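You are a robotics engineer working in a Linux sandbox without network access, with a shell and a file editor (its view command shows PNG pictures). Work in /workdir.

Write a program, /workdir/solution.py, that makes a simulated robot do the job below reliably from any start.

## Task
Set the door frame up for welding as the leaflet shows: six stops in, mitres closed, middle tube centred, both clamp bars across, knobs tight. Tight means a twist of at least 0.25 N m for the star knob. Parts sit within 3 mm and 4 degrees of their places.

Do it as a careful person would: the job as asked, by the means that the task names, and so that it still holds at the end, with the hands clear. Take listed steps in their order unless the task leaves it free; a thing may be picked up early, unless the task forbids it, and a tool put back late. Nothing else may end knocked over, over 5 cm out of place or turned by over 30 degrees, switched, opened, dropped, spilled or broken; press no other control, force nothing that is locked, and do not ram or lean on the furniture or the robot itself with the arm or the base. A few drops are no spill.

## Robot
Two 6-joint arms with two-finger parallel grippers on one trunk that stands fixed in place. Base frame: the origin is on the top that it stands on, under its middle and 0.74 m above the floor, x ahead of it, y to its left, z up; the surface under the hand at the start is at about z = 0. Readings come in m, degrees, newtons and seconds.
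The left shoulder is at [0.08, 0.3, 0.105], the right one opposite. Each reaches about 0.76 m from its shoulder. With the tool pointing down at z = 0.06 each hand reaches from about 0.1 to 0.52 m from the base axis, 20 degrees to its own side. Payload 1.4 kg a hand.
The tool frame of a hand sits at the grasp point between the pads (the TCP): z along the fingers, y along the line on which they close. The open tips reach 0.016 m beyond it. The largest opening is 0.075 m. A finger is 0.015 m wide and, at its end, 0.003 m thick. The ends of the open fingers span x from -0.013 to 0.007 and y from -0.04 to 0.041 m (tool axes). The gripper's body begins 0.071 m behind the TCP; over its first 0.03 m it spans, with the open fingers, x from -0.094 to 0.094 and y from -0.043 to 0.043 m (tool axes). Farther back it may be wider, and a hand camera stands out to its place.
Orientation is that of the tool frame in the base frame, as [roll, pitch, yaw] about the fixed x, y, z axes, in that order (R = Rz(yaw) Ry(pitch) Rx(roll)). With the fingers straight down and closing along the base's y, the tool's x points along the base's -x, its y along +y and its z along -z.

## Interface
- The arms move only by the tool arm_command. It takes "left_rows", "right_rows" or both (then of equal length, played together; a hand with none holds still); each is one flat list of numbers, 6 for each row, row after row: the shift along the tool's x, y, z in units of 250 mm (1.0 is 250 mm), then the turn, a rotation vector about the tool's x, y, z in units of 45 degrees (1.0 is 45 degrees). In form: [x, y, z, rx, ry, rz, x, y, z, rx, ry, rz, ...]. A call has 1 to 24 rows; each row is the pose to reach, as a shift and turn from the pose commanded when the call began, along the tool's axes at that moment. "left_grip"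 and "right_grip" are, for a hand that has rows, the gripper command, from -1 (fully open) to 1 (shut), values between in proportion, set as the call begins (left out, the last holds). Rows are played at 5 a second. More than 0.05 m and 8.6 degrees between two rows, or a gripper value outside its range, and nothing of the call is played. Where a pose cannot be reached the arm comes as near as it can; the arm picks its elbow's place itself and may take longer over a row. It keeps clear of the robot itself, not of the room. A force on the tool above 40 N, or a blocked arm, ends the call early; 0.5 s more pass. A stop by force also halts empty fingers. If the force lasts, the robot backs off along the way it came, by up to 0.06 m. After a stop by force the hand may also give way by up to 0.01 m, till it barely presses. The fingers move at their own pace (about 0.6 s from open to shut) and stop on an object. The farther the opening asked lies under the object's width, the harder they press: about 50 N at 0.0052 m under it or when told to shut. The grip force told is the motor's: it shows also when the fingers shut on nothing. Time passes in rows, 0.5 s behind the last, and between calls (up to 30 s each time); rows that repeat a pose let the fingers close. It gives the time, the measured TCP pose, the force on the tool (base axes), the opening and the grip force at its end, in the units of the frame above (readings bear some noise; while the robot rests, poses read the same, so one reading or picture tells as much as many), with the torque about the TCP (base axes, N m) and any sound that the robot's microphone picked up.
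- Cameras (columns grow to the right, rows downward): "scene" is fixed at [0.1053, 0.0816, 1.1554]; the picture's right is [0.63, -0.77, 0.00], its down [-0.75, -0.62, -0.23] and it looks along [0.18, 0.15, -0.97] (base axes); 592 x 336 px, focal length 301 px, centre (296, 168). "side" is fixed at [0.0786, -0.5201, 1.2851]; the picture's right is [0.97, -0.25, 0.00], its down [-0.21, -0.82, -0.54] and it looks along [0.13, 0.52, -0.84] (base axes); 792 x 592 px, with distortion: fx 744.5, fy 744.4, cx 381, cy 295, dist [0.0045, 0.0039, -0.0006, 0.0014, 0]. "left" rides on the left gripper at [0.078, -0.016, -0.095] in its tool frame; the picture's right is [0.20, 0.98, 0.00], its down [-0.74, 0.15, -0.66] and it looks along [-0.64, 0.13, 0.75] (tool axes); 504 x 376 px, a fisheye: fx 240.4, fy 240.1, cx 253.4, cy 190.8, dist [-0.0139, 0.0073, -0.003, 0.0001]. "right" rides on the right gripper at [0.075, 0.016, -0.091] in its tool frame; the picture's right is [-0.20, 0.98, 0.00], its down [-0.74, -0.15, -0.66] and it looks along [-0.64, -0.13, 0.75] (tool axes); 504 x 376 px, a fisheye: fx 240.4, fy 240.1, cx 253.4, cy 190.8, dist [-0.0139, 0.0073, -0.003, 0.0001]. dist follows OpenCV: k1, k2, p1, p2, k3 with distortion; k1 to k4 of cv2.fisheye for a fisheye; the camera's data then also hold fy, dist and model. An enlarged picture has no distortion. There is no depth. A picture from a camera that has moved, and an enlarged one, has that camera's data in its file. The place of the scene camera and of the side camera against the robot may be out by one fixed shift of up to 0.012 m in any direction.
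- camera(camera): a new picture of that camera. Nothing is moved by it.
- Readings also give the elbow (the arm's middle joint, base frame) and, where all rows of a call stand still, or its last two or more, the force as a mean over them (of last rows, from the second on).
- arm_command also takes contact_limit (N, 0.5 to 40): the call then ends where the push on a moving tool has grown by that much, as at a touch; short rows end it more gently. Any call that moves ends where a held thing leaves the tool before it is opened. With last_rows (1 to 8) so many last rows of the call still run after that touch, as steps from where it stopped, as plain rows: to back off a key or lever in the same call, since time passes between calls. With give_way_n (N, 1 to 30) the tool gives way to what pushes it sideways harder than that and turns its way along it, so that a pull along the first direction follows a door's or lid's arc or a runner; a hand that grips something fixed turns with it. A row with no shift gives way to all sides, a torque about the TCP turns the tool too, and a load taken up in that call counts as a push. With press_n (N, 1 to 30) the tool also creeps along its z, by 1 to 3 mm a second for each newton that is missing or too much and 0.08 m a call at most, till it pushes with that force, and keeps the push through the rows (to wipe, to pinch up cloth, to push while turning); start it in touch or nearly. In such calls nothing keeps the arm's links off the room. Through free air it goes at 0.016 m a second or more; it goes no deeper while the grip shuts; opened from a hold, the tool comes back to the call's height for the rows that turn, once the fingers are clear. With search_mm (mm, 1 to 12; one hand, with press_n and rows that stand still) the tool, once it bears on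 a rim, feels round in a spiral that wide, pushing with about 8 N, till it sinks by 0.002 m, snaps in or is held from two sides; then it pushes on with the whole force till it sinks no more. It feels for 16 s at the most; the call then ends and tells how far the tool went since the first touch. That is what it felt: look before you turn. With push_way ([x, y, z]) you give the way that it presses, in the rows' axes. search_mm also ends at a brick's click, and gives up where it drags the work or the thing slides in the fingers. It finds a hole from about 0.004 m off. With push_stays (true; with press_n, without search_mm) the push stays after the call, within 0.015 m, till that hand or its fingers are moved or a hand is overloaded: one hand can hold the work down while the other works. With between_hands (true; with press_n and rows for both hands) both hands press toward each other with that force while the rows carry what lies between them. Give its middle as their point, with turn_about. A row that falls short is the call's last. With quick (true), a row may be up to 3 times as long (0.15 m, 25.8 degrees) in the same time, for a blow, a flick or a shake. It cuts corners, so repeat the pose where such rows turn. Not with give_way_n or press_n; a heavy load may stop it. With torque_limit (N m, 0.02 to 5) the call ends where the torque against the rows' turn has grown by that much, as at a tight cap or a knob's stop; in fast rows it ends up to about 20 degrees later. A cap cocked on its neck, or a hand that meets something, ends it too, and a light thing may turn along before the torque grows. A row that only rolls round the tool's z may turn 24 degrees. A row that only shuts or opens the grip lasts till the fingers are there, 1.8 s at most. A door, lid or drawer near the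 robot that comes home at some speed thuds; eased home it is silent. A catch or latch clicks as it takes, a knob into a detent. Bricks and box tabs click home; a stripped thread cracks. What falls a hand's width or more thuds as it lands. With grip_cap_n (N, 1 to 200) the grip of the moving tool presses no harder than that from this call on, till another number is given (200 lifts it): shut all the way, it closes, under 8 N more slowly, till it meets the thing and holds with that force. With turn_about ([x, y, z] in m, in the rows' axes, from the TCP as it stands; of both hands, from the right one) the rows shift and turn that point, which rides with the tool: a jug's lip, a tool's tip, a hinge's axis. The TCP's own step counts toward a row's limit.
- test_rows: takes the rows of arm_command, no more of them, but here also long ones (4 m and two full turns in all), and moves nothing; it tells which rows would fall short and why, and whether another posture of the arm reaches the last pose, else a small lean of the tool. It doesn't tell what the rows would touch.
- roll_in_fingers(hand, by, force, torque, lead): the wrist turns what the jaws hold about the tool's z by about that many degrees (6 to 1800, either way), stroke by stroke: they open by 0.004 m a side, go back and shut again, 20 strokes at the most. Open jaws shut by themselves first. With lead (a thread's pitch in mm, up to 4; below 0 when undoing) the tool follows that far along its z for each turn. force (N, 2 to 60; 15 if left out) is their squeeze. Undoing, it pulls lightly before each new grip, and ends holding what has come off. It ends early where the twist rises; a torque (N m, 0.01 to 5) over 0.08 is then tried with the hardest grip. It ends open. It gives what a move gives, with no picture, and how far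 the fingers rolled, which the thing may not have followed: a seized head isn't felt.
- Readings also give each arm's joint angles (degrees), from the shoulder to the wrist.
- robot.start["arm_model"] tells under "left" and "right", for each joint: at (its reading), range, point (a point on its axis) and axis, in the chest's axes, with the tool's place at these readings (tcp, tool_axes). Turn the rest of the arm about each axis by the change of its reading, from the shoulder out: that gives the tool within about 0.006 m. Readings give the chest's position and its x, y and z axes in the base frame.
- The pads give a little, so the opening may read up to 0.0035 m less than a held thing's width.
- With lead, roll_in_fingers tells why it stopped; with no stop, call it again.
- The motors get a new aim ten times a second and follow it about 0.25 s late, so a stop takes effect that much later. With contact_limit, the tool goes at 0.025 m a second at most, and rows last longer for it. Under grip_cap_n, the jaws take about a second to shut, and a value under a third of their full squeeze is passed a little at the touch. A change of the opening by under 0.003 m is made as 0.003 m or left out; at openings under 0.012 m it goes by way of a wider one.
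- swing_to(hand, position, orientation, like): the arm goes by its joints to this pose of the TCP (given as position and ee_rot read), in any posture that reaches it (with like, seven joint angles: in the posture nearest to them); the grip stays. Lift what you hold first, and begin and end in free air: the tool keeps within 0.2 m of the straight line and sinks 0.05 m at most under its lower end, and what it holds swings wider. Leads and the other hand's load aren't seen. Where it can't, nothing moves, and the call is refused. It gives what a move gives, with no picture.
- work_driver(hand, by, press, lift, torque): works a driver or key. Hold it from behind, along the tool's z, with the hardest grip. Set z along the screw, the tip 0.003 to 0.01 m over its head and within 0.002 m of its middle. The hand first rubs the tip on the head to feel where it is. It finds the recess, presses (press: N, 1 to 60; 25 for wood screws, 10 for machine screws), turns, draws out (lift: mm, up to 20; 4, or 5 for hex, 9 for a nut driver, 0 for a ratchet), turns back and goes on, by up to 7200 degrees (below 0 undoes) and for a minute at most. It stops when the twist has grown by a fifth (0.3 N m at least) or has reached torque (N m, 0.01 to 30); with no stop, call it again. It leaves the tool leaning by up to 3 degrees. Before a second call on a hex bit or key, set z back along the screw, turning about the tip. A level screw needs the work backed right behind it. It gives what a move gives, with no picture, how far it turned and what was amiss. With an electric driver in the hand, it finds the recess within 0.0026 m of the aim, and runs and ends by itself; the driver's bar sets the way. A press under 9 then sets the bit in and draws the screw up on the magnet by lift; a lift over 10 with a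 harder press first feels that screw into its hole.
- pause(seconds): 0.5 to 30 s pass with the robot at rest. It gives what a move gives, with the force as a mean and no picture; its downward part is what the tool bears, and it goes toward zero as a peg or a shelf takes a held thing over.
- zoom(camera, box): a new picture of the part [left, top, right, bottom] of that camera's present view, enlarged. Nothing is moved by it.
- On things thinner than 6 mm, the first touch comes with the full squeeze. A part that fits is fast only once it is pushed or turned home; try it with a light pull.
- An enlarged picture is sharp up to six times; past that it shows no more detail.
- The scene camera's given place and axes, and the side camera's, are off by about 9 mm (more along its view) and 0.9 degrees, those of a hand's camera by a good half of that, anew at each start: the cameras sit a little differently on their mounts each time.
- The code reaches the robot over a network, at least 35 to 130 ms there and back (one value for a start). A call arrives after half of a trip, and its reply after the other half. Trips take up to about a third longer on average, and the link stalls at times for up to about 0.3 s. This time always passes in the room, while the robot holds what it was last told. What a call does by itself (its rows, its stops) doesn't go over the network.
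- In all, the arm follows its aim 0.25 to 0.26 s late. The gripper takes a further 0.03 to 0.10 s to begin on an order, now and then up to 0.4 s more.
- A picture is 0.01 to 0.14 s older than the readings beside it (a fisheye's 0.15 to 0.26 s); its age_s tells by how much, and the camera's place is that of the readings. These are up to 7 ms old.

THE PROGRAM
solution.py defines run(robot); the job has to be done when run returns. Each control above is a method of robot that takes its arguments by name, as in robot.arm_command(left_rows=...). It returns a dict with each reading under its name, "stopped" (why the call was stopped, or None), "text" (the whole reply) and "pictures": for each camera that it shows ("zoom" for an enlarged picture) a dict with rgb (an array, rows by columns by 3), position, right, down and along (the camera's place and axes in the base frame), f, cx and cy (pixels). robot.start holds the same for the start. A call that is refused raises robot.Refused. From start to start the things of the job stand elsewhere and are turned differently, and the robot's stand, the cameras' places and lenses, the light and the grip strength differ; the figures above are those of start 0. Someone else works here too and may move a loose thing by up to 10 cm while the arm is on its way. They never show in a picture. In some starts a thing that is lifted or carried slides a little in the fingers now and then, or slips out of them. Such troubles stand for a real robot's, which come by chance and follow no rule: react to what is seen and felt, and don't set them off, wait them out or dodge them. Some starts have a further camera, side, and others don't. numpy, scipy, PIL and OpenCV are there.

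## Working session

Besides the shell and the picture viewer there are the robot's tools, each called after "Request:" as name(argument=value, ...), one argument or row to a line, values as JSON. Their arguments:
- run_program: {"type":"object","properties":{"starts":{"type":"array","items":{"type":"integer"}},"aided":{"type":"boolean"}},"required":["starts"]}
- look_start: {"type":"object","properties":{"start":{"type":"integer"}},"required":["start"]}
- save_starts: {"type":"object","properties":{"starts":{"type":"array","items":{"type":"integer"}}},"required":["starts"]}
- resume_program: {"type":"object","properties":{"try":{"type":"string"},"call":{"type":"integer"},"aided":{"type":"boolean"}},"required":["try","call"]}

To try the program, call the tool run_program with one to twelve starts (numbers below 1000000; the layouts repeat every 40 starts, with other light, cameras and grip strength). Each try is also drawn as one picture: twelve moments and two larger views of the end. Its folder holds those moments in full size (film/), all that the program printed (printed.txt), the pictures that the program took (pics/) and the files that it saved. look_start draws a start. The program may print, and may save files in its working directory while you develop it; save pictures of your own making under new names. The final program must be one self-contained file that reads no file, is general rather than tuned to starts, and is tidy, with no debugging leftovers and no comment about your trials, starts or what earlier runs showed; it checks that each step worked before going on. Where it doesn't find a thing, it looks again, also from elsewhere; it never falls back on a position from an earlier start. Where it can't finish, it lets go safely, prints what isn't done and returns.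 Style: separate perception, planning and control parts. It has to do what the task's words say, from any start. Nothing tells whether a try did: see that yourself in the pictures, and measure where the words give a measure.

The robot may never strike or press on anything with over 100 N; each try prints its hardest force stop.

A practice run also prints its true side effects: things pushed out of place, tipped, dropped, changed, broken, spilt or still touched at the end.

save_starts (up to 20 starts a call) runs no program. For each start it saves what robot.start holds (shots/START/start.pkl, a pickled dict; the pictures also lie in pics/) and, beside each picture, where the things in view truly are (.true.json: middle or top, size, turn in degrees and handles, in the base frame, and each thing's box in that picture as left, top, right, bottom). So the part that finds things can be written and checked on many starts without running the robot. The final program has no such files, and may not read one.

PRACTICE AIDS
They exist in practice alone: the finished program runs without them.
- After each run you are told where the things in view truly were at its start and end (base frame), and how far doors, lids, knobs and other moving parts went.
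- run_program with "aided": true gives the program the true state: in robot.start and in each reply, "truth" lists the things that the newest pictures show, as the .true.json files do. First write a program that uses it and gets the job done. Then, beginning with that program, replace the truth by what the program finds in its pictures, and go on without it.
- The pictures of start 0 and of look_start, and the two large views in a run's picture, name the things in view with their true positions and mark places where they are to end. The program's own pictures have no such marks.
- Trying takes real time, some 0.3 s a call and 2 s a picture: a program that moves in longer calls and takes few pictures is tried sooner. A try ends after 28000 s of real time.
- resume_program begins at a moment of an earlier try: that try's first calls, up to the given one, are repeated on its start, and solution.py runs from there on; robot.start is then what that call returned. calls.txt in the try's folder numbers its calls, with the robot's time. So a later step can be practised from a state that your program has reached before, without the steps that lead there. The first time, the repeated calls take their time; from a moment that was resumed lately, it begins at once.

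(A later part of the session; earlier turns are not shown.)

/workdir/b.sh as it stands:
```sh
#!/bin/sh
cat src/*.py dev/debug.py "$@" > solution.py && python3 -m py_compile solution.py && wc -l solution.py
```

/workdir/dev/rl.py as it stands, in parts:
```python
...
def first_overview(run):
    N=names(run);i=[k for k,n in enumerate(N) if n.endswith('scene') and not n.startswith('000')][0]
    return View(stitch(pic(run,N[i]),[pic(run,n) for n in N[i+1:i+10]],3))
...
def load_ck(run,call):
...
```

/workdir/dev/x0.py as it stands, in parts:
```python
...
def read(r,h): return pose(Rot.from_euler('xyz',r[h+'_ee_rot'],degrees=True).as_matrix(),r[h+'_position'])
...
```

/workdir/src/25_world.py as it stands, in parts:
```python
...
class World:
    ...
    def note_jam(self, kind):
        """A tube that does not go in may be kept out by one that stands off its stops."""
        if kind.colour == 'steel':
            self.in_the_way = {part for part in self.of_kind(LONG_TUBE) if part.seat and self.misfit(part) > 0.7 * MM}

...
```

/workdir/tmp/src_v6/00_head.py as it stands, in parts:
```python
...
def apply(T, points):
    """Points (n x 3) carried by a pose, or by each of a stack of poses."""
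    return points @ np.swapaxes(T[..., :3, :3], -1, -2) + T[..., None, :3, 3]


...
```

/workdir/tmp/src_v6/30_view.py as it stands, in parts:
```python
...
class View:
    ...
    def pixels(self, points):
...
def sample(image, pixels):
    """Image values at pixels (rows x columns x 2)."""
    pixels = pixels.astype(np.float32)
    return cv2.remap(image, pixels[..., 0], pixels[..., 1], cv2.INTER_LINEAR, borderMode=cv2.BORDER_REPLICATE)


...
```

View /workdir/tmp/fin42.png

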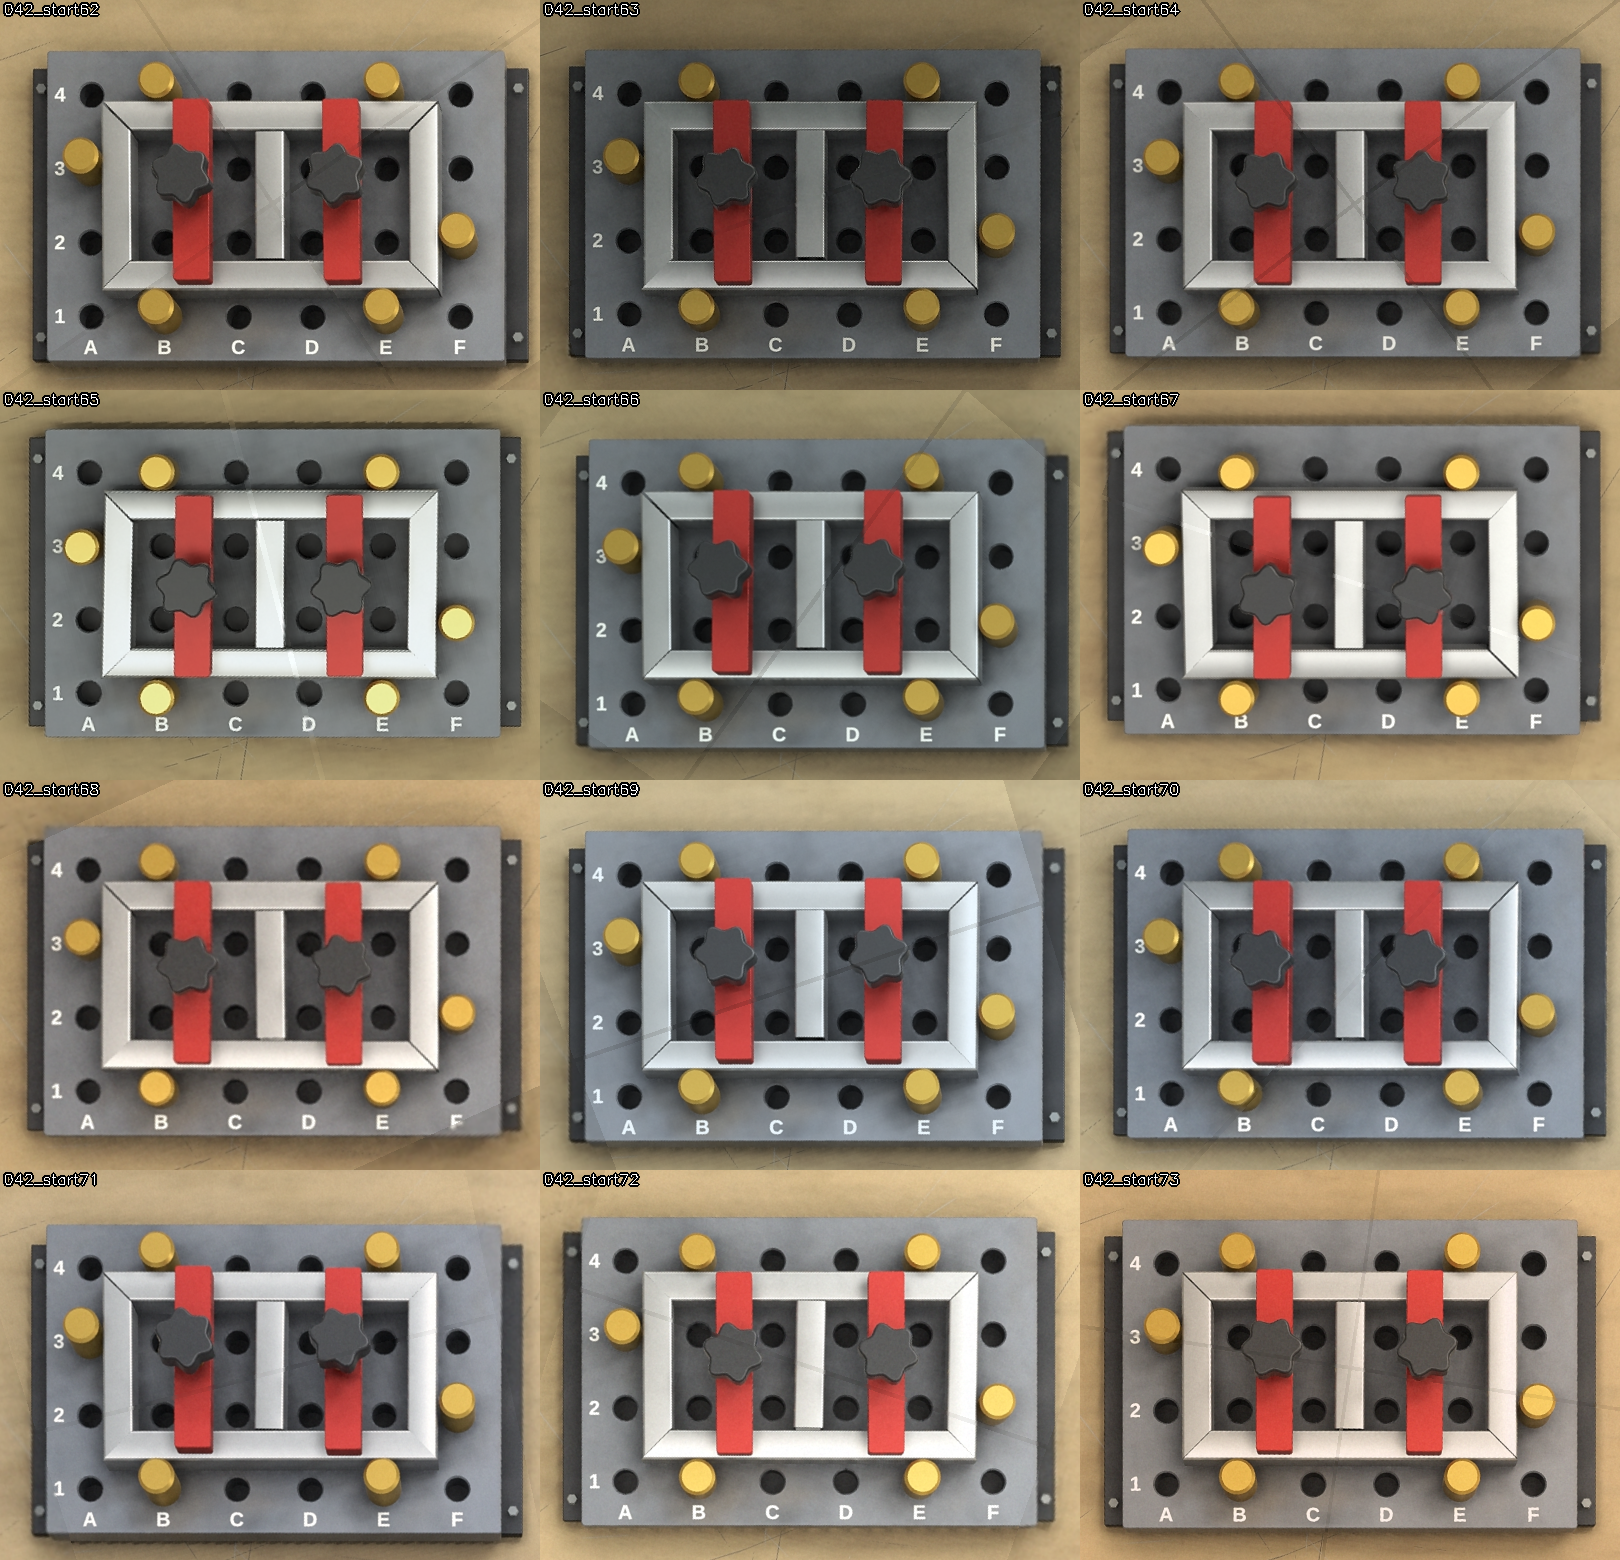

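```bash
cd /workdir && ls tmp | grep -i -E "leaf|lf" ; ls -S runs/00[1-4]*/pics/*zoom*.png 2>/dev/null | head -5
```

```text
leaf.py
self.npz
self.pkl
selfF.npy
runs/004_start7/pics/001_zoom.png
runs/004_start7/pics/006_zoom.png
runs/004_start7/pics/005_zoom.png
runs/004_start7/pics/003_zoom.png
runs/004_start7/pics/008_zoom.png
```

```bash
cd /workdir && cat tmp/leaf.py | head -30; ls runs/001*/pics runs/002*/pics runs/003*/pics 2>/dev/null | head -40
```

```text
exec(open('/workdir/dev/rl.py').read())
ims=[]
for n in range(40):
    for run in sorted(glob.glob(f'/workdir/runs/*_start{n}'))[::-1]:
        run=os.path.basename(run);ck=sorted(glob.glob(f'/workdir/runs/{run}/ck_*.pkl'))
        try:
            w,ms,st=load_ck(run,ck[0].split('_')[-1][:-4]);v=first_overview(run);v.camera=st['scene']
            u,t=np.meshgrid(np.linspace(.215,-.215,420),np.linspace(1.02,.78,64))
            P=np.stack([.132*t,u,.265*t],-1)
            im=sample(v.rgb,v.pixels(apply(w.leaflet.pose,P.reshape(-1,3))).reshape(64,420,2))[:,:,::-1].copy()
            ims.append(label(im,str(n)));break
        except Exception as e: pass
    else: print('none',n); ims.append(np.zeros((64,420,3),np.uint8))
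cv2.imwrite('tmp/t.png',np.vstack([np.hstack(ims[i:i+3]) for i in range(0,39,3)]+[np.hstack([ims[39]]*3)]))
runs/003_start7/pics:
000_left.json
000_left.png
000_right.json
000_right.png
000_scene.json
000_scene.png
000_side.json
000_side.png
```

```bash
cd /workdir && cat > tmp/leaf2.py <<'EOF'
exec(open('/workdir/dev/rl.py').read())
run='042_start68';ck=sorted(glob.glob(f'/workdir/runs/{run}/ck_*.pkl'))
for run in ('042_start64','042_start63'):
    ck=sorted(glob.glob(f'/workdir/runs/{run}/ck_*.pkl'))
    w,ms,st=load_ck(run,ck[0].split('_')[-1][:-4]);v=first_overview(run);v.camera=st['scene']
    u,t=np.meshgrid(np.linspace(.215,-.215,760),np.linspace(1.02,-.02,540))
    P=np.stack([.132*t,u,.265*t],-1)
    im=sample(v.rgb,v.pixels(apply(w.leaflet.pose,P.reshape(-1,3))).reshape(540,760,2))[:,:,::-1].copy()
    cv2.imwrite('tmp/leaflet.png',im);break
EOF
python3 tmp/leaf2.py
```

```text
(no output)
```

View /workdir/tmp/leaflet.png

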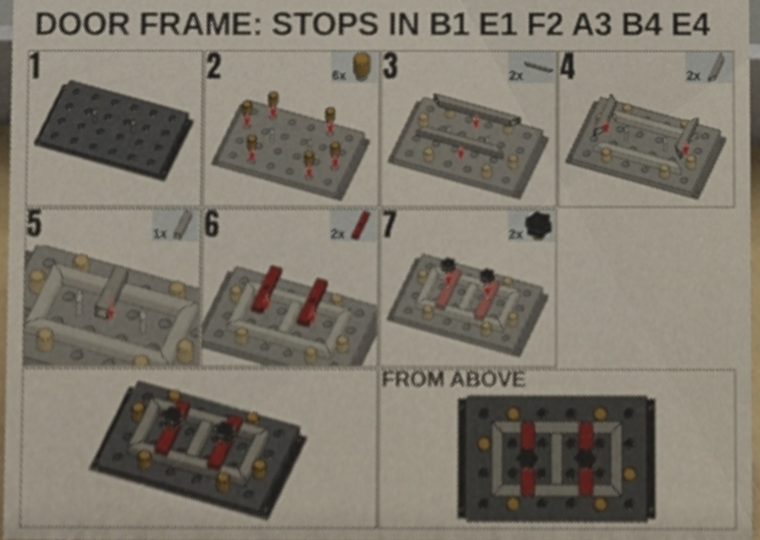

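```bash
cd /workdir
./b.sh; ls runs | sed 's/.*start//' | sort -n | uniq | tr '\n' ' '
```

```text
2499 solution.py
0 1 2 3 4 5 6 7 8 9 10 11 12 13 14 15 16 17 18 19 20 21 22 23 24 25 26 27 28 29 30 31 32 33 34 35 36 37 38 39 40 41 45 46 47 48 49 50 51 52 53 54 55 56 57 58 59 60 61 62 63 64 65 66 67 68 69 70 71 72 73 74 77 79 87 114 
```

Request:
run_program(
  starts=[75,76,78,80,81,82,83,84,85,86,88,154],
)

```text
start 75: the program ran to its end; ended at 2238 s after 1511 calls; force stops 0; side effects: none; picture: runs/043_start75/film.png
truly, at the start (base frame, m): round stop middle [0.175, -0.125, 0.021], turned -95.0 degrees; round stop middle [0.233, -0.539, 0.021], turned -23.0 degrees; round stop middle [0.159, -0.194, 0.021], turned 88.0 degrees; round stop middle [0.121, -0.472, 0.021], turned 65.0 degrees; round stop middle [0.506, -0.235, 0.012], turned -88.0 degrees; round stop middle [0.29, -0.333, 0.021], turned -33.0 degrees; long frame tube middle [0.502, 0.182, 0.01], turned -134.0 degrees; long frame tube middle [0.39, 0.16, 0.01], turned -90.0 degrees; short frame tube middle [0.31, 0.102, 0.01], turned -68.0 degrees; short frame tube middle [0.15, -0.008, 0.01], turned 26.0 degrees; middle tube middle [0.325, 0.277, 0.01], turned -105.0 degrees; clamp bar middle [0.485, -0.439, 0.006], turned -102.0 degrees; clamp bar middle [0.492, -0.124, 0.006], turned -178.0 degrees; star knob middle [0.538, -0.618, 0.015], turned -145.0 degrees; star knob middle [0.498, -0.292, 0.015], turned -12.0 degrees; door frame leaflet middle [0.659, -0.145, 0.133], turned -83.0 degrees
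truly, at the end (base frame, m): round stop middle [0.275, -0.075, 0.03], turned -79.0 degrees; round stop middle [0.375, -0.025, 0.03], turned -143.0 degrees; round stop middle [0.275, -0.225, 0.03], turned 88.0 degrees; round stop middle [0.325, -0.275, 0.03], turned -145.0 degrees; round stop middle [0.425, -0.075, 0.03], turned 133.0 degrees; round stop middle [0.425, -0.225, 0.03], turned 27.0 degrees; long frame tube middle [0.403, -0.15, 0.034], turned 90.0 degrees; long frame tube middle [0.297, -0.15, 0.034], turned -90.0 degrees; short frame tube middle [0.349, -0.048, 0.034], turned -180.0 degrees; short frame tube middle [0.35, -0.252, 0.034], turned 0.0 degrees; middle tube middle [0.349, -0.15, 0.034], turned 0.0 degrees; clamp bar middle [0.349, -0.1, 0.05], turned -90.0 degrees; clamp bar middle [0.349, -0.2, 0.05], turned -90.0 degrees; star knob middle [0.35, -0.1, 0.07], turned -106.0 degrees; star knob middle [0.35, -0.2, 0.07], turned -89.0 degrees
The door frame is set up.

start 76: the program ran to its end; ended at 2300 s after 1524 calls; force stops 0; side effects: none; picture: runs/043_start76/film.png
truly, at the start (base frame, m): round stop middle [0.313, -0.659, 0.021], turned 83.0 degrees; round stop middle [0.118, -0.488, 0.021], turned 104.0 degrees; round stop middle [0.178, -0.5, 0.021], turned -176.0 degrees; round stop middle [0.222, -0.516, 0.021], turned -66.0 degrees; round stop middle [0.478, -0.488, 0.021], turned -76.0 degrees; round stop middle [0.392, -0.471, 0.021], turned -58.0 degrees; long frame tube middle [0.496, 0.168, 0.01], turned -115.0 degrees; long frame tube middle [0.38, 0.083, 0.01], turned -91.0 degrees; short frame tube middle [0.315, 0.026, 0.01], turned -86.0 degrees; short frame tube middle [0.117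, -0.122, 0.01], turned -83.0 degrees; middle tube middle [0.196, 0.139, 0.01], turned -124.0 degrees; clamp bar middle [0.491, -0.209, 0.006], turned -172.0 degrees; clamp bar middle [0.441, -0.588, 0.006], turned -100.0 degrees; star knob middle [0.598, -0.641, 0.015], turned -46.0 degrees; star knob middle [0.48, -0.416, 0.015], turned -54.0 degrees
truly, at the end (base frame, m): round stop middle [0.325, -0.375, 0.03], turned -80.0 degrees; round stop middle [0.425, -0.325, 0.03], turned -169.0 degrees; round stop middle [0.425, -0.175, 0.03], turned 93.0 degrees; round stop middle [0.275, -0.325, 0.03], turned -66.0 degrees; round stop middle [0.375, -0.125, 0.03], turned -47.0 degrees; round stop middle [0.275, -0.175, 0.03], turned -104.0 degrees; long frame tube middle [0.403, -0.249, 0.034], turned 90.0 degrees; long frame tube middle [0.297, -0.251, 0.034], turned -90.0 degrees; short frame tube middle [0.35, -0.148, 0.034], turned -179.0 degrees; short frame tube middle [0.349, -0.353, 0.034], turned 0.0 degrees; middle tube middle [0.35, -0.25, 0.034], turned -180.0 degrees; clamp bar middle [0.35, -0.3, 0.05], turned -90.0 degrees; clamp bar middle [0.35, -0.2, 0.05], turned -90.0 degrees; star knob middle [0.35, -0.3, 0.07], turned 89.0 degrees; star knob middle [0.35, -0.2, 0.07], turned -30.0 degrees
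The door frame is set up.

start 78: the program ran to its end; ended at 2671 s after 1792 calls; force stops 0; side effects: none; picture: runs/043_start78/film.png
truly, at the start (base frame, m): round stop middle [0.212, -0.036, 0.021], turned 78.0 degrees; round stop middle [0.205, 0.05, 0.021], turned 26.0 degrees; round stop middle [0.54, 0.098, 0.021], turned -33.0 degrees; round stop middle [0.219, -0.178, 0.021], turned 131.0 degrees; round stop middle [0.29, -0.045, 0.021], turned -26.0 degrees; round stop middle [0.45, -0.271, 0.021], turned -113.0 degrees; long frame tube middle [0.601, 0.489, 0.01], turned 67.0 degrees; long frame tube middle [0.463, 0.381, 0.01], turned -75.0 degrees; short frame tube middle [0.214, 0.349, 0.01], turned 31.0 degrees; short frame tube middle [0.233, 0.442, 0.01], turned 7.0 degrees; middle tube middle [0.311, 0.548, 0.01], turned 85.0 degrees; clamp bar middle [0.446, -0.078, 0.006], turned -82.0 degrees; clamp bar middle [0.5, -0.232, 0.006], turned -178.0 degrees; star knob middle [0.499, 0.01, 0.015], turned 25.0 degrees; star knob middle [0.396, -0.184, 0.015], turned -40.0 degrees; door frame leaflet middle [0.677, 0.098, 0.133], turned -89.0 degrees
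truly, at the end (base frame, m): round stop middle [0.375, 0.275, 0.03], turned 30.0 degrees; round stop middle [0.275, 0.075, 0.03], turned -18.0 degrees; round stop middle [0.275, 0.225, 0.03], turned 59.0 degrees; round stop middle [0.325, 0.025, 0.03], turned -108.0 degrees; round stop middle [0.425, 0.225, 0.03], turned -146.0 degrees; round stop middle [0.425, 0.075, 0.03], turned -53.0 degrees; long frame tube middle [0.297, 0.15, 0.034], turned -90.0 degrees; long frame tube middle [0.403, 0.15, 0.034], turned 90.0 degrees; short frame tube middle [0.35, 0.252, 0.034], turned 180.0 degrees; short frame tube middle [0.35, 0.049, 0.034], turned 0.0 degrees; middle tube middle [0.35, 0.15, 0.034], turned 0.0 degrees; clamp bar middle [0.349, 0.2, 0.05], turned -90.0 degrees; clamp bar middle [0.35, 0.1, 0.05], turned 91.0 degrees; star knob middle [0.35, 0.2, 0.07], turned 162.0 degrees; star knob middle [0.35, 0.1, 0.07], turned -172.0 degrees
Looking again: a stop is not where it was seen.
Looking again: stopped in row 6 (right hand): the held thing left the tool; the commanded pose is now the measured one.
The door frame is set up.

start 80: the program ran to its end; ended at 2030 s after 1283 calls; force stops 0; side effects: none; picture: runs/043_start80/film.png
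truly, at the start (base frame, m): round stop middle [0.201, 0.041, 0.021], turned 44.0 degrees; round stop middle [0.232, 0.277, 0.021], turned 131.0 degrees; round stop middle [0.182, 0.229, 0.021], turned 52.0 degrees; round stop middle [0.404, 0.034, 0.021], turned -169.0 degrees; round stop middle [0.142, 0.117, 0.021], turned 77.0 degrees; round stop middle [0.402, -0.249, 0.021], turned -46.0 degrees; long frame tube middle [0.567, 0.555, 0.01], turned -35.0 degrees; long frame tube middle [0.408, 0.572, 0.01], turned -100.0 degrees; short frame tube middle [0.153, 0.438, 0.01], turned 52.0 degrees; short frame tube middle [0.204, 0.584, 0.01], turned -15.0 degrees; middle tube middle [0.211, 0.715, 0.01], turned -134.0 degrees; clamp bar middle [0.151, -0.056, 0.006], turned 165.0 degrees; clamp bar middle [0.431, -0.137, 0.006], turned 103.0 degrees; star knob middle [0.234, -0.167, 0.015], turned 164.0 degrees; star knob middle [0.415, -0.028, 0.015], turned 92.0 degrees; door frame leaflet middle [0.623, 0.182, 0.133], turned -76.0 degrees
truly, at the end (base frame, m): round stop middle [0.425, 0.325, 0.03], turned 73.0 degrees; round stop middle [0.375, 0.375, 0.03], turned -110.0 degrees; round stop middle [0.275, 0.325, 0.03], turned 34.0 degrees; round stop middle [0.425, 0.175, 0.03], turned -171.0 degrees; round stop middle [0.275, 0.175, 0.03], turned -147.0 degrees; round stop middle [0.325, 0.125, 0.03], turned 180.0 degrees; long frame tube middle [0.297, 0.25, 0.034], turned -90.0 degrees; long frame tube middle [0.403, 0.25, 0.034], turned 90.0 degrees; short frame tube middle [0.35, 0.352, 0.034], turned 180.0 degrees; short frame tube middle [0.35, 0.148, 0.034], turned 0.0 degrees; middle tube middle [0.35, 0.251, 0.034], turned -179.0 degrees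; clamp bar middle [0.351, 0.3, 0.05], turned -90.0 degrees; clamp bar middle [0.349, 0.2, 0.05], turned 90.0 degrees; star knob middle [0.35, 0.3, 0.07], turned 162.0 degrees; star knob middle [0.35, 0.2, 0.07], turned -141.0 degrees
The door frame is set up.

start 81: the program ran to its end; ended at 2389 s after 1659 calls; force stops 0; side effects: none; picture: runs/043_start81/film.png
truly, at the start (base frame, m): round stop middle [0.183, -0.385, 0.021], turned 55.0 degrees; round stop middle [0.177, -0.251, 0.021], turned 174.0 degrees; round stop middle [0.19, -0.206, 0.021], turned -176.0 degrees; round stop middle [0.316, -0.148, 0.012], turned 1.0 degrees; round stop middle [0.182, 0.116, 0.021], turned -107.0 degrees; round stop middle [0.376, -0.376, 0.021], turned 94.0 degrees; long frame tube middle [0.467, 0.415, 0.01], turned 74.0 degrees; long frame tube middle [0.392, 0.377, 0.01], turned -88.0 degrees; short frame tube middle [0.33, 0.32, 0.01], turned -90.0 degrees; short frame tube middle [0.156, 0.213, 0.01], turned 56.0 degrees; middle tube middle [0.227, 0.479, 0.01], turned -97.0 degrees; clamp bar middle [0.454, -0.161, 0.006], turned 116.0 degrees; clamp bar middle [0.43, -0.257, 0.006], turned -107.0 degrees; star knob middle [0.518, -0.343, 0.015], turned -55.0 degrees; star knob middle [0.446, -0.348, 0.015], turned -135.0 degrees; door frame leaflet middle [0.67, 0.0, 0.133], turned -90.0 degrees
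truly, at the end (base frame, m): round stop middle [0.425, 0.125, 0.03], turned 86.0 degrees; round stop middle [0.425, -0.025, 0.03], turned -5.0 degrees; round stop middle [0.275, -0.025, 0.03], turned 97.0 degrees; round stop middle [0.375, 0.175, 0.03], turned 176.0 degrees; round stop middle [0.275, 0.125, 0.03], turned -153.0 degrees; round stop middle [0.325, -0.075, 0.03], turned 50.0 degrees; long frame tube middle [0.403, 0.05, 0.034], turned 90.0 degrees; long frame tube middle [0.297, 0.05, 0.034], turned -90.0 degrees; short frame tube middle [0.35, 0.152, 0.034], turned -180.0 degrees; short frame tube middle [0.35, -0.052, 0.034], turned 1.0 degrees; middle tube middle [0.351, 0.049, 0.034], turned -180.0 degrees; clamp bar middle [0.35, 0.0, 0.05], turned 90.0 degrees; clamp bar middle [0.349, 0.1, 0.05], turned -90.0 degrees; star knob middle [0.35, 0.1, 0.07], turned -23.0 degrees; star knob middle [0.35, 0.0, 0.07], turned -159.0 degrees
Looking again: a stop is not where it was seen.
Looking again: stopped in row 5 (right hand): the held thing left the tool; the commanded pose is now the measured one.
The door frame is set up.

start 82: the program ran to its end; ended at 2068 s after 1351 calls; force stops 0; side effects: none; picture: runs/043_start82/film.png
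truly, at the start (base frame, m): round stop middle [0.218, -0.355, 0.021], turned 75.0 degrees; round stop middle [0.206, -0.288, 0.021], turned -35.0 degrees; round stop middle [0.088, -0.116, 0.021], turned -110.0 degrees; round stop middle [0.188, 0.065, 0.021], turned -74.0 degrees; round stop middle [0.154, 0.007, 0.021], turned 120.0 degrees; round stop middle [0.293, -0.423, 0.021], turned -80.0 degrees; long frame tube middle [0.45, 0.332, 0.01], turned 102.0 degrees; long frame tube middle [0.379, 0.3, 0.01], turned -89.0 degrees; short frame tube middle [0.258, 0.228, 0.01], turned -150.0 degrees; short frame tube middle [0.211, 0.502, 0.01], turned 26.0 degrees; middle tube middle [0.178, 0.333, 0.01], turned -48.0 degrees; clamp bar middle [0.586, -0.292, 0.006], turned 44.0 degrees; clamp bar middle [0.456, -0.247, 0.006], turned 21.0 degrees; star knob middle [0.489, -0.456, 0.015], turned -61.0 degrees; star knob middle [0.464, -0.347, 0.015], turned 171.0 degrees; door frame leaflet middle [0.67, 0.034, 0.133], turned -87.0 degrees
truly, at the end (base frame, m): round stop middle [0.375, 0.125, 0.03], turned 48.0 degrees; round stop middle [0.425, -0.075, 0.03], turned -79.0 degrees; round stop middle [0.325, -0.125, 0.03], turned -154.0 degrees; round stop middle [0.275, 0.075, 0.03], turned -76.0 degrees; round stop middle [0.275, -0.075, 0.03], turned 77.0 degrees; round stop middle [0.425, 0.075, 0.03], turned -110.0 degrees; long frame tube middle [0.403, 0.0, 0.034], turned 90.0 degrees; long frame tube middle [0.297, 0.0, 0.034], turned -90.0 degrees; short frame tube middle [0.35, 0.102, 0.034], turned 180.0 degrees; short frame tube middle [0.35, -0.102, 0.034], turned 0.0 degrees; middle tube middle [0.35, 0.001, 0.034], turned 0.0 degrees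; clamp bar middle [0.35, 0.051, 0.05], turned 90.0 degrees; clamp bar middle [0.35, -0.05, 0.05], turned -90.0 degrees; star knob middle [0.35, 0.05, 0.07], turned 160.0 degrees; star knob middle [0.35, -0.05, 0.07], turned 105.0 degrees
Looking again: stopped in row 6 (right hand): the held thing left the tool; the commanded pose is now the measured one.
The door frame is set up.

start 83: the program ran to its end; ended at 2215 s after 1508 calls; force stops 0; side effects: none; picture: runs/043_start83/film.png
truly, at the start (base frame, m): round stop middle [0.474, -0.397, 0.021], turned -45.0 degrees; round stop middle [0.407, -0.573, 0.021], turned -84.0 degrees; round stop middle [0.124, -0.399, 0.021], turned 157.0 degrees; round stop middle [0.159, -0.155, 0.021], turned -177.0 degrees; round stop middle [0.21, -0.309, 0.021], turned 3.0 degrees; round stop middle [0.397, -0.406, 0.021], turned 174.0 degrees; long frame tube middle [0.557, 0.166, 0.01], turned -69.0 degrees; long frame tube middle [0.418, 0.15, 0.01], turned 70.0 degrees; short frame tube middle [0.321, 0.145, 0.01], turned -98.0 degrees; short frame tube middle [0.151, 0.132, 0.01], turned -110.0 degrees; middle tube middle [0.24, 0.047, 0.01], turned -160.0 degrees; clamp bar middle [0.504, -0.253, 0.006], turned 157.0 degrees; clamp bar middle [0.564, -0.478, 0.006], turned 81.0 degrees; star knob middle [0.247, -0.57, 0.015], turned 25.0 degrees; star knob middle [0.458, -0.642, 0.015], turned 56.0 degrees
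truly, at the end (base frame, m): round stop middle [0.325, -0.275, 0.03], turned -15.0 degrees; round stop middle [0.375, -0.025, 0.03], turned -144.0 degrees; round stop middle [0.425, -0.075, 0.03], turned 67.0 degrees; round stop middle [0.275, -0.225, 0.03], turned -175.0 degrees; round stop middle [0.275, -0.075, 0.03], turned -42.0 degrees; round stop middle [0.425, -0.225, 0.03], turned -110.0 degrees; long frame tube middle [0.403, -0.15, 0.034], turned 90.0 degrees; long frame tube middle [0.297, -0.15, 0.034], turned -90.0 degrees; short frame tube middle [0.35, -0.252, 0.034], turned 0.0 degrees; short frame tube middle [0.35, -0.048, 0.034], turned 180.0 degrees; middle tube middle [0.351, -0.15, 0.034], turned 180.0 degrees; clamp bar middle [0.349, -0.1, 0.05], turned 90.0 degrees; clamp bar middle [0.35, -0.201, 0.05], turned 90.0 degrees; star knob middle [0.35, -0.2, 0.07], turned -100.0 degrees; star knob middle [0.35, -0.1, 0.07], turned 156.0 degrees
The door frame is set up.

start 84: the program ran to its end; ended at 2275 s after 1458 calls; force stops 0; side effects: none; picture: runs/043_start84/film.png
truly, at the start (base frame, m): round stop middle [0.172, -0.084, 0.021], turned 127.0 degrees; round stop middle [0.213, -0.029, 0.021], turned 98.0 degrees; round stop middle [0.12, -0.076, 0.021], turned -158.0 degrees; round stop middle [0.12, 0.101, 0.021], turned -88.0 degrees; round stop middle [0.191, 0.201, 0.021], turned 158.0 degrees; round stop middle [0.502, -0.127, 0.021], turned -100.0 degrees; long frame tube middle [0.448, 0.577, 0.01], turned 86.0 degrees; long frame tube middle [0.39, 0.56, 0.01], turned -90.0 degrees; short frame tube middle [0.336, 0.529, 0.01], turned -87.0 degrees; short frame tube middle [0.103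, 0.508, 0.01], turned -105.0 degrees; middle tube middle [0.311, 0.703, 0.01], turned 170.0 degrees; clamp bar middle [0.588, -0.078, 0.006], turned 17.0 degrees; clamp bar middle [0.464, -0.054, 0.006], turned -88.0 degrees; star knob middle [0.332, -0.126, 0.015], turned -35.0 degrees; star knob middle [0.415, 0.02, 0.015], turned -38.0 degrees; door frame leaflet middle [0.615, 0.29, 0.133], turned -100.0 degrees
truly, at the end (base frame, m): round stop middle [0.425, 0.175, 0.03], turned -55.0 degrees; round stop middle [0.425, 0.325, 0.03], turned 53.0 degrees; round stop middle [0.325, 0.125, 0.03], turned -23.0 degrees; round stop middle [0.275, 0.175, 0.03], turned 3.0 degrees; round stop middle [0.275, 0.325, 0.03], turned 157.0 degrees; round stop middle [0.375, 0.375, 0.03], turned -38.0 degrees; long frame tube middle [0.403, 0.25, 0.034], turned 90.0 degrees; long frame tube middle [0.297, 0.25, 0.034], turned -90.0 degrees; short frame tube middle [0.351, 0.352, 0.034], turned -179.0 degrees; short frame tube middle [0.35, 0.148, 0.034], turned 0.0 degrees; middle tube middle [0.351, 0.251, 0.034], turned 0.0 degrees; clamp bar middle [0.35, 0.2, 0.05], turned 90.0 degrees; clamp bar middle [0.349, 0.3, 0.05], turned -90.0 degrees; star knob middle [0.35, 0.2, 0.07], turned 103.0 degrees; star knob middle [0.35, 0.3, 0.07], turned -86.0 degrees
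Looking again: a long tube has slid too far in the fingers.
Looking again: stopped in row 11 (left hand): the held thing left the tool; the commanded pose is now the measured one.
The door frame is set up.

start 85: the program ran to its end; ended at 2222 s after 1468 calls; force stops 0; side effects: none; picture: runs/043_start85/film.png
truly, at the start (base frame, m): round stop middle [0.129, -0.091, 0.021], turned -177.0 degrees; round stop middle [0.151, 0.159, 0.021], turned -141.0 degrees; round stop middle [0.297, 0.059, 0.012], turned 178.0 degrees; round stop middle [0.214, -0.082, 0.021], turned 117.0 degrees; round stop middle [0.345, 0.053, 0.021], turned 27.0 degrees; round stop middle [0.394, -0.075, 0.021], turned 41.0 degrees; long frame tube middle [0.482, 0.541, 0.01], turned 117.0 degrees; long frame tube middle [0.387, 0.569, 0.01], turned -86.0 degrees; short frame tube middle [0.208, 0.408, 0.01], turned -98.0 degrees; short frame tube middle [0.288, 0.567, 0.01], turned 42.0 degrees; middle tube middle [0.253, 0.684, 0.01], turned -54.0 degrees; clamp bar middle [0.564, -0.113, 0.006], turned -5.0 degrees; clamp bar middle [0.462, -0.079, 0.006], turned 161.0 degrees; star knob middle [0.524, 0.221, 0.015], turned -82.0 degrees; star knob middle [0.408, 0.054, 0.015], turned -61.0 degrees
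truly, at the end (base frame, m): round stop middle [0.425, 0.325, 0.03], turned 64.0 degrees; round stop middle [0.275, 0.175, 0.03], turned -20.0 degrees; round stop middle [0.375, 0.375, 0.03], turned 97.0 degrees; round stop middle [0.425, 0.175, 0.03], turned -16.0 degrees; round stop middle [0.275, 0.325, 0.03], turned -16.0 degrees; round stop middle [0.325, 0.125, 0.03], turned -93.0 degrees; long frame tube middle [0.297, 0.249, 0.034], turned -90.0 degrees; long frame tube middle [0.403, 0.249, 0.034], turned 90.0 degrees; short frame tube middle [0.35, 0.352, 0.034], turned -180.0 degrees; short frame tube middle [0.351, 0.147, 0.034], turned 0.0 degrees; middle tube middle [0.351, 0.25, 0.034], turned 180.0 degrees; clamp bar middle [0.351, 0.2, 0.05], turned 90.0 degrees; clamp bar middle [0.35, 0.3, 0.05], turned -91.0 degrees; star knob middle [0.35, 0.3, 0.07], turned -117.0 degrees; star knob middle [0.35, 0.2, 0.07], turned -34.0 degrees
Looking again: stopped in row 6 (left hand): the held thing left the tool; the commanded pose is now the measured one.
Looking again: a long tube has slid too far in the fingers.
Looking again: a middle tube is not where it was seen.
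The door frame is set up.

start 86: the program ran to its end; ended at 2181 s after 1472 calls; force stops 0; side effects: none; picture: runs/043_start86/film.png
truly, at the start (base frame, m): round stop middle [0.157, -0.466, 0.021], turned -7.0 degrees; round stop middle [0.47, -0.377, 0.021], turned 72.0 degrees; round stop middle [0.223, -0.438, 0.021], turned 83.0 degrees; round stop middle [0.179, -0.198, 0.021], turned -134.0 degrees; round stop middle [0.205, -0.321, 0.021], turned -50.0 degrees; round stop middle [0.373, -0.548, 0.021], turned -31.0 degrees; long frame tube middle [0.549, 0.126, 0.01], turned -5.0 degrees; long frame tube middle [0.399, 0.05, 0.01], turned -92.0 degrees; short frame tube middle [0.338, 0.01, 0.01], turned -87.0 degrees; short frame tube middle [0.169, 0.019, 0.01], turned 96.0 degrees; middle tube middle [0.286, 0.132, 0.01], turned 61.0 degrees; clamp bar middle [0.43, -0.494, 0.006], turned -88.0 degrees; clamp bar middle [0.587, -0.5, 0.006], turned 162.0 degrees; star knob middle [0.349, -0.666, 0.015], turned -21.0 degrees; star knob middle [0.538, -0.698, 0.015], turned 89.0 degrees
truly, at the end (base frame, m): round stop middle [0.425, -0.325, 0.03], turned 146.0 degrees; round stop middle [0.325, -0.375, 0.03], turned -49.0 degrees; round stop middle [0.275, -0.325, 0.03], turned 38.0 degrees; round stop middle [0.275, -0.175, 0.03], turned -134.0 degrees; round stop middle [0.425, -0.175, 0.03], turned -49.0 degrees; round stop middle [0.375, -0.125, 0.03], turned -77.0 degrees; long frame tube middle [0.297, -0.25, 0.034], turned -90.0 degrees; long frame tube middle [0.403, -0.251, 0.034], turned 90.0 degrees; short frame tube middle [0.35, -0.149, 0.034], turned 0.0 degrees; short frame tube middle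 [0.35, -0.352, 0.034], turned 0.0 degrees; middle tube middle [0.35, -0.249, 0.034], turned -1.0 degrees; clamp bar middle [0.35, -0.2, 0.05], turned -109.0 degrees; clamp bar middle [0.349, -0.3, 0.05], turned 90.0 degrees; star knob middle [0.35, -0.2, 0.07], turned 38.0 degrees; star knob middle [0.35, -0.3, 0.07], turned -58.0 degrees
Looking again: stopped in row 6 (right hand): the held thing left the tool; the commanded pose is now the measured one.
Looking again: stopped in row 15 (left hand): the held thing left the tool; the commanded pose is now the measured one.
The door frame is set up.

start 88: the program ran to its end; ended at 2029 s after 1295 calls; force stops 0; side effects: none; picture: runs/043_start88/film.png
truly, at the start (base frame, m): round stop middle [0.096, -0.139, 0.021], turned 118.0 degrees; round stop middle [0.232, -0.119, 0.021], turned 79.0 degrees; round stop middle [0.209, -0.279, 0.021], turned -56.0 degrees; round stop middle [0.382, -0.456, 0.021], turned 121.0 degrees; round stop middle [0.186, -0.144, 0.021], turned 168.0 degrees; round stop middle [0.148, -0.422, 0.021], turned 26.0 degrees; long frame tube middle [0.516, 0.219, 0.01], turned -105.0 degrees; long frame tube middle [0.447, 0.29, 0.01], turned -93.0 degrees; short frame tube middle [0.346, 0.219, 0.01], turned -56.0 degrees; short frame tube middle [0.167, 0.096, 0.01], turned 107.0 degrees; middle tube middle [0.2, 0.221, 0.01], turned 84.0 degrees; clamp bar middle [0.523, 0.012, 0.006], turned 166.0 degrees; clamp bar middle [0.434, -0.348, 0.006], turned -123.0 degrees; star knob middle [0.348, -0.559, 0.015], turned -88.0 degrees; star knob middle [0.502, -0.142, 0.015], turned 88.0 degrees; door frame leaflet middle [0.679, -0.084, 0.133],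 turned -90.0 degrees
truly, at the end (base frame, m): round stop middle [0.425, -0.125, 0.03], turned -168.0 degrees; round stop middle [0.375, 0.075, 0.03], turned -41.0 degrees; round stop middle [0.275, -0.125, 0.03], turned 64.0 degrees; round stop middle [0.325, -0.175, 0.03], turned 75.0 degrees; round stop middle [0.275, 0.025, 0.03], turned 124.0 degrees; round stop middle [0.425, 0.025, 0.03], turned -49.0 degrees; long frame tube middle [0.403, -0.05, 0.034], turned 90.0 degrees; long frame tube middle [0.297, -0.05, 0.034], turned -90.0 degrees; short frame tube middle [0.35, 0.052, 0.034], turned -179.0 degrees; short frame tube middle [0.351, -0.152, 0.034], turned 0.0 degrees; middle tube middle [0.351, -0.05, 0.034], turned 0.0 degrees; clamp bar middle [0.35, -0.001, 0.05], turned 90.0 degrees; clamp bar middle [0.35, -0.099, 0.05], turned -90.0 degrees; star knob middle [0.35, 0.0, 0.07], turned -111.0 degrees; star knob middle [0.35, -0.1, 0.07], turned -140.0 degrees
The door frame is set up.

start 154: the program ran to its end; ended at 2415 s after 1733 calls; force stops 0; side effects: none; picture: runs/043_start154/film.png
truly, at the start (base frame, m): round stop middle [0.426, -0.189, 0.021], turned 127.0 degrees; round stop middle [0.138, -0.361, 0.021], turned 11.0 degrees; round stop middle [0.47, -0.416, 0.021], turned 49.0 degrees; round stop middle [0.396, -0.072, 0.021], turned 65.0 degrees; round stop middle [0.094, -0.024, 0.021], turned -42.0 degrees; round stop middle [0.231, -0.291, 0.012], turned -178.0 degrees; long frame tube middle [0.391, 0.275, 0.01], turned 67.0 degrees; long frame tube middle [0.286, 0.217, 0.01], turned -84.0 degrees; short frame tube middle [0.23, 0.186, 0.01], turned -91.0 degrees; short frame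 tube middle [0.078, 0.126, 0.01], turned 147.0 degrees; middle tube middle [0.403, 0.119, 0.01], turned -37.0 degrees; clamp bar middle [0.368, -0.299, 0.006], turned -87.0 degrees; clamp bar middle [0.463, -0.36, 0.006], turned 86.0 degrees; star knob middle [0.567, -0.444, 0.015], turned 54.0 degrees; star knob middle [0.343, -0.377, 0.015], turned -59.0 degrees; door frame leaflet middle [0.566, -0.092, 0.133], turned -87.0 degrees
truly, at the end (base frame, m): round stop middle [0.175, -0.175, 0.03], turned 65.0 degrees; round stop middle [0.225, -0.225, 0.03], turned 118.0 degrees; round stop middle [0.325, -0.025, 0.03], turned 62.0 degrees; round stop middle [0.175, -0.025, 0.03], turned -40.0 degrees; round stop middle [0.325, -0.175, 0.03], turned -13.0 degrees; round stop middle [0.275, 0.025, 0.03], turned -94.0 degrees; long frame tube middle [0.303, -0.1, 0.034], turned 90.0 degrees; long frame tube middle [0.197, -0.101, 0.034], turned -90.0 degrees; short frame tube middle [0.251, -0.202, 0.034], turned 0.0 degrees; short frame tube middle [0.251, 0.002, 0.034], turned -179.0 degrees; middle tube middle [0.25, -0.099, 0.034], turned 1.0 degrees; clamp bar middle [0.251, -0.05, 0.05], turned -90.0 degrees; clamp bar middle [0.251, -0.15, 0.05], turned 90.0 degrees; star knob middle [0.25, -0.05, 0.07], turned 117.0 degrees; star knob middle [0.25, -0.15, 0.07], turned -121.0 degrees
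Looking again: a stop is not where it was seen.
Looking again: the robot is in its own way.
Looking again: stopped in row 5 (right hand): the held thing left the tool; the commanded pose is now the measured one.
The door frame is set up.
```

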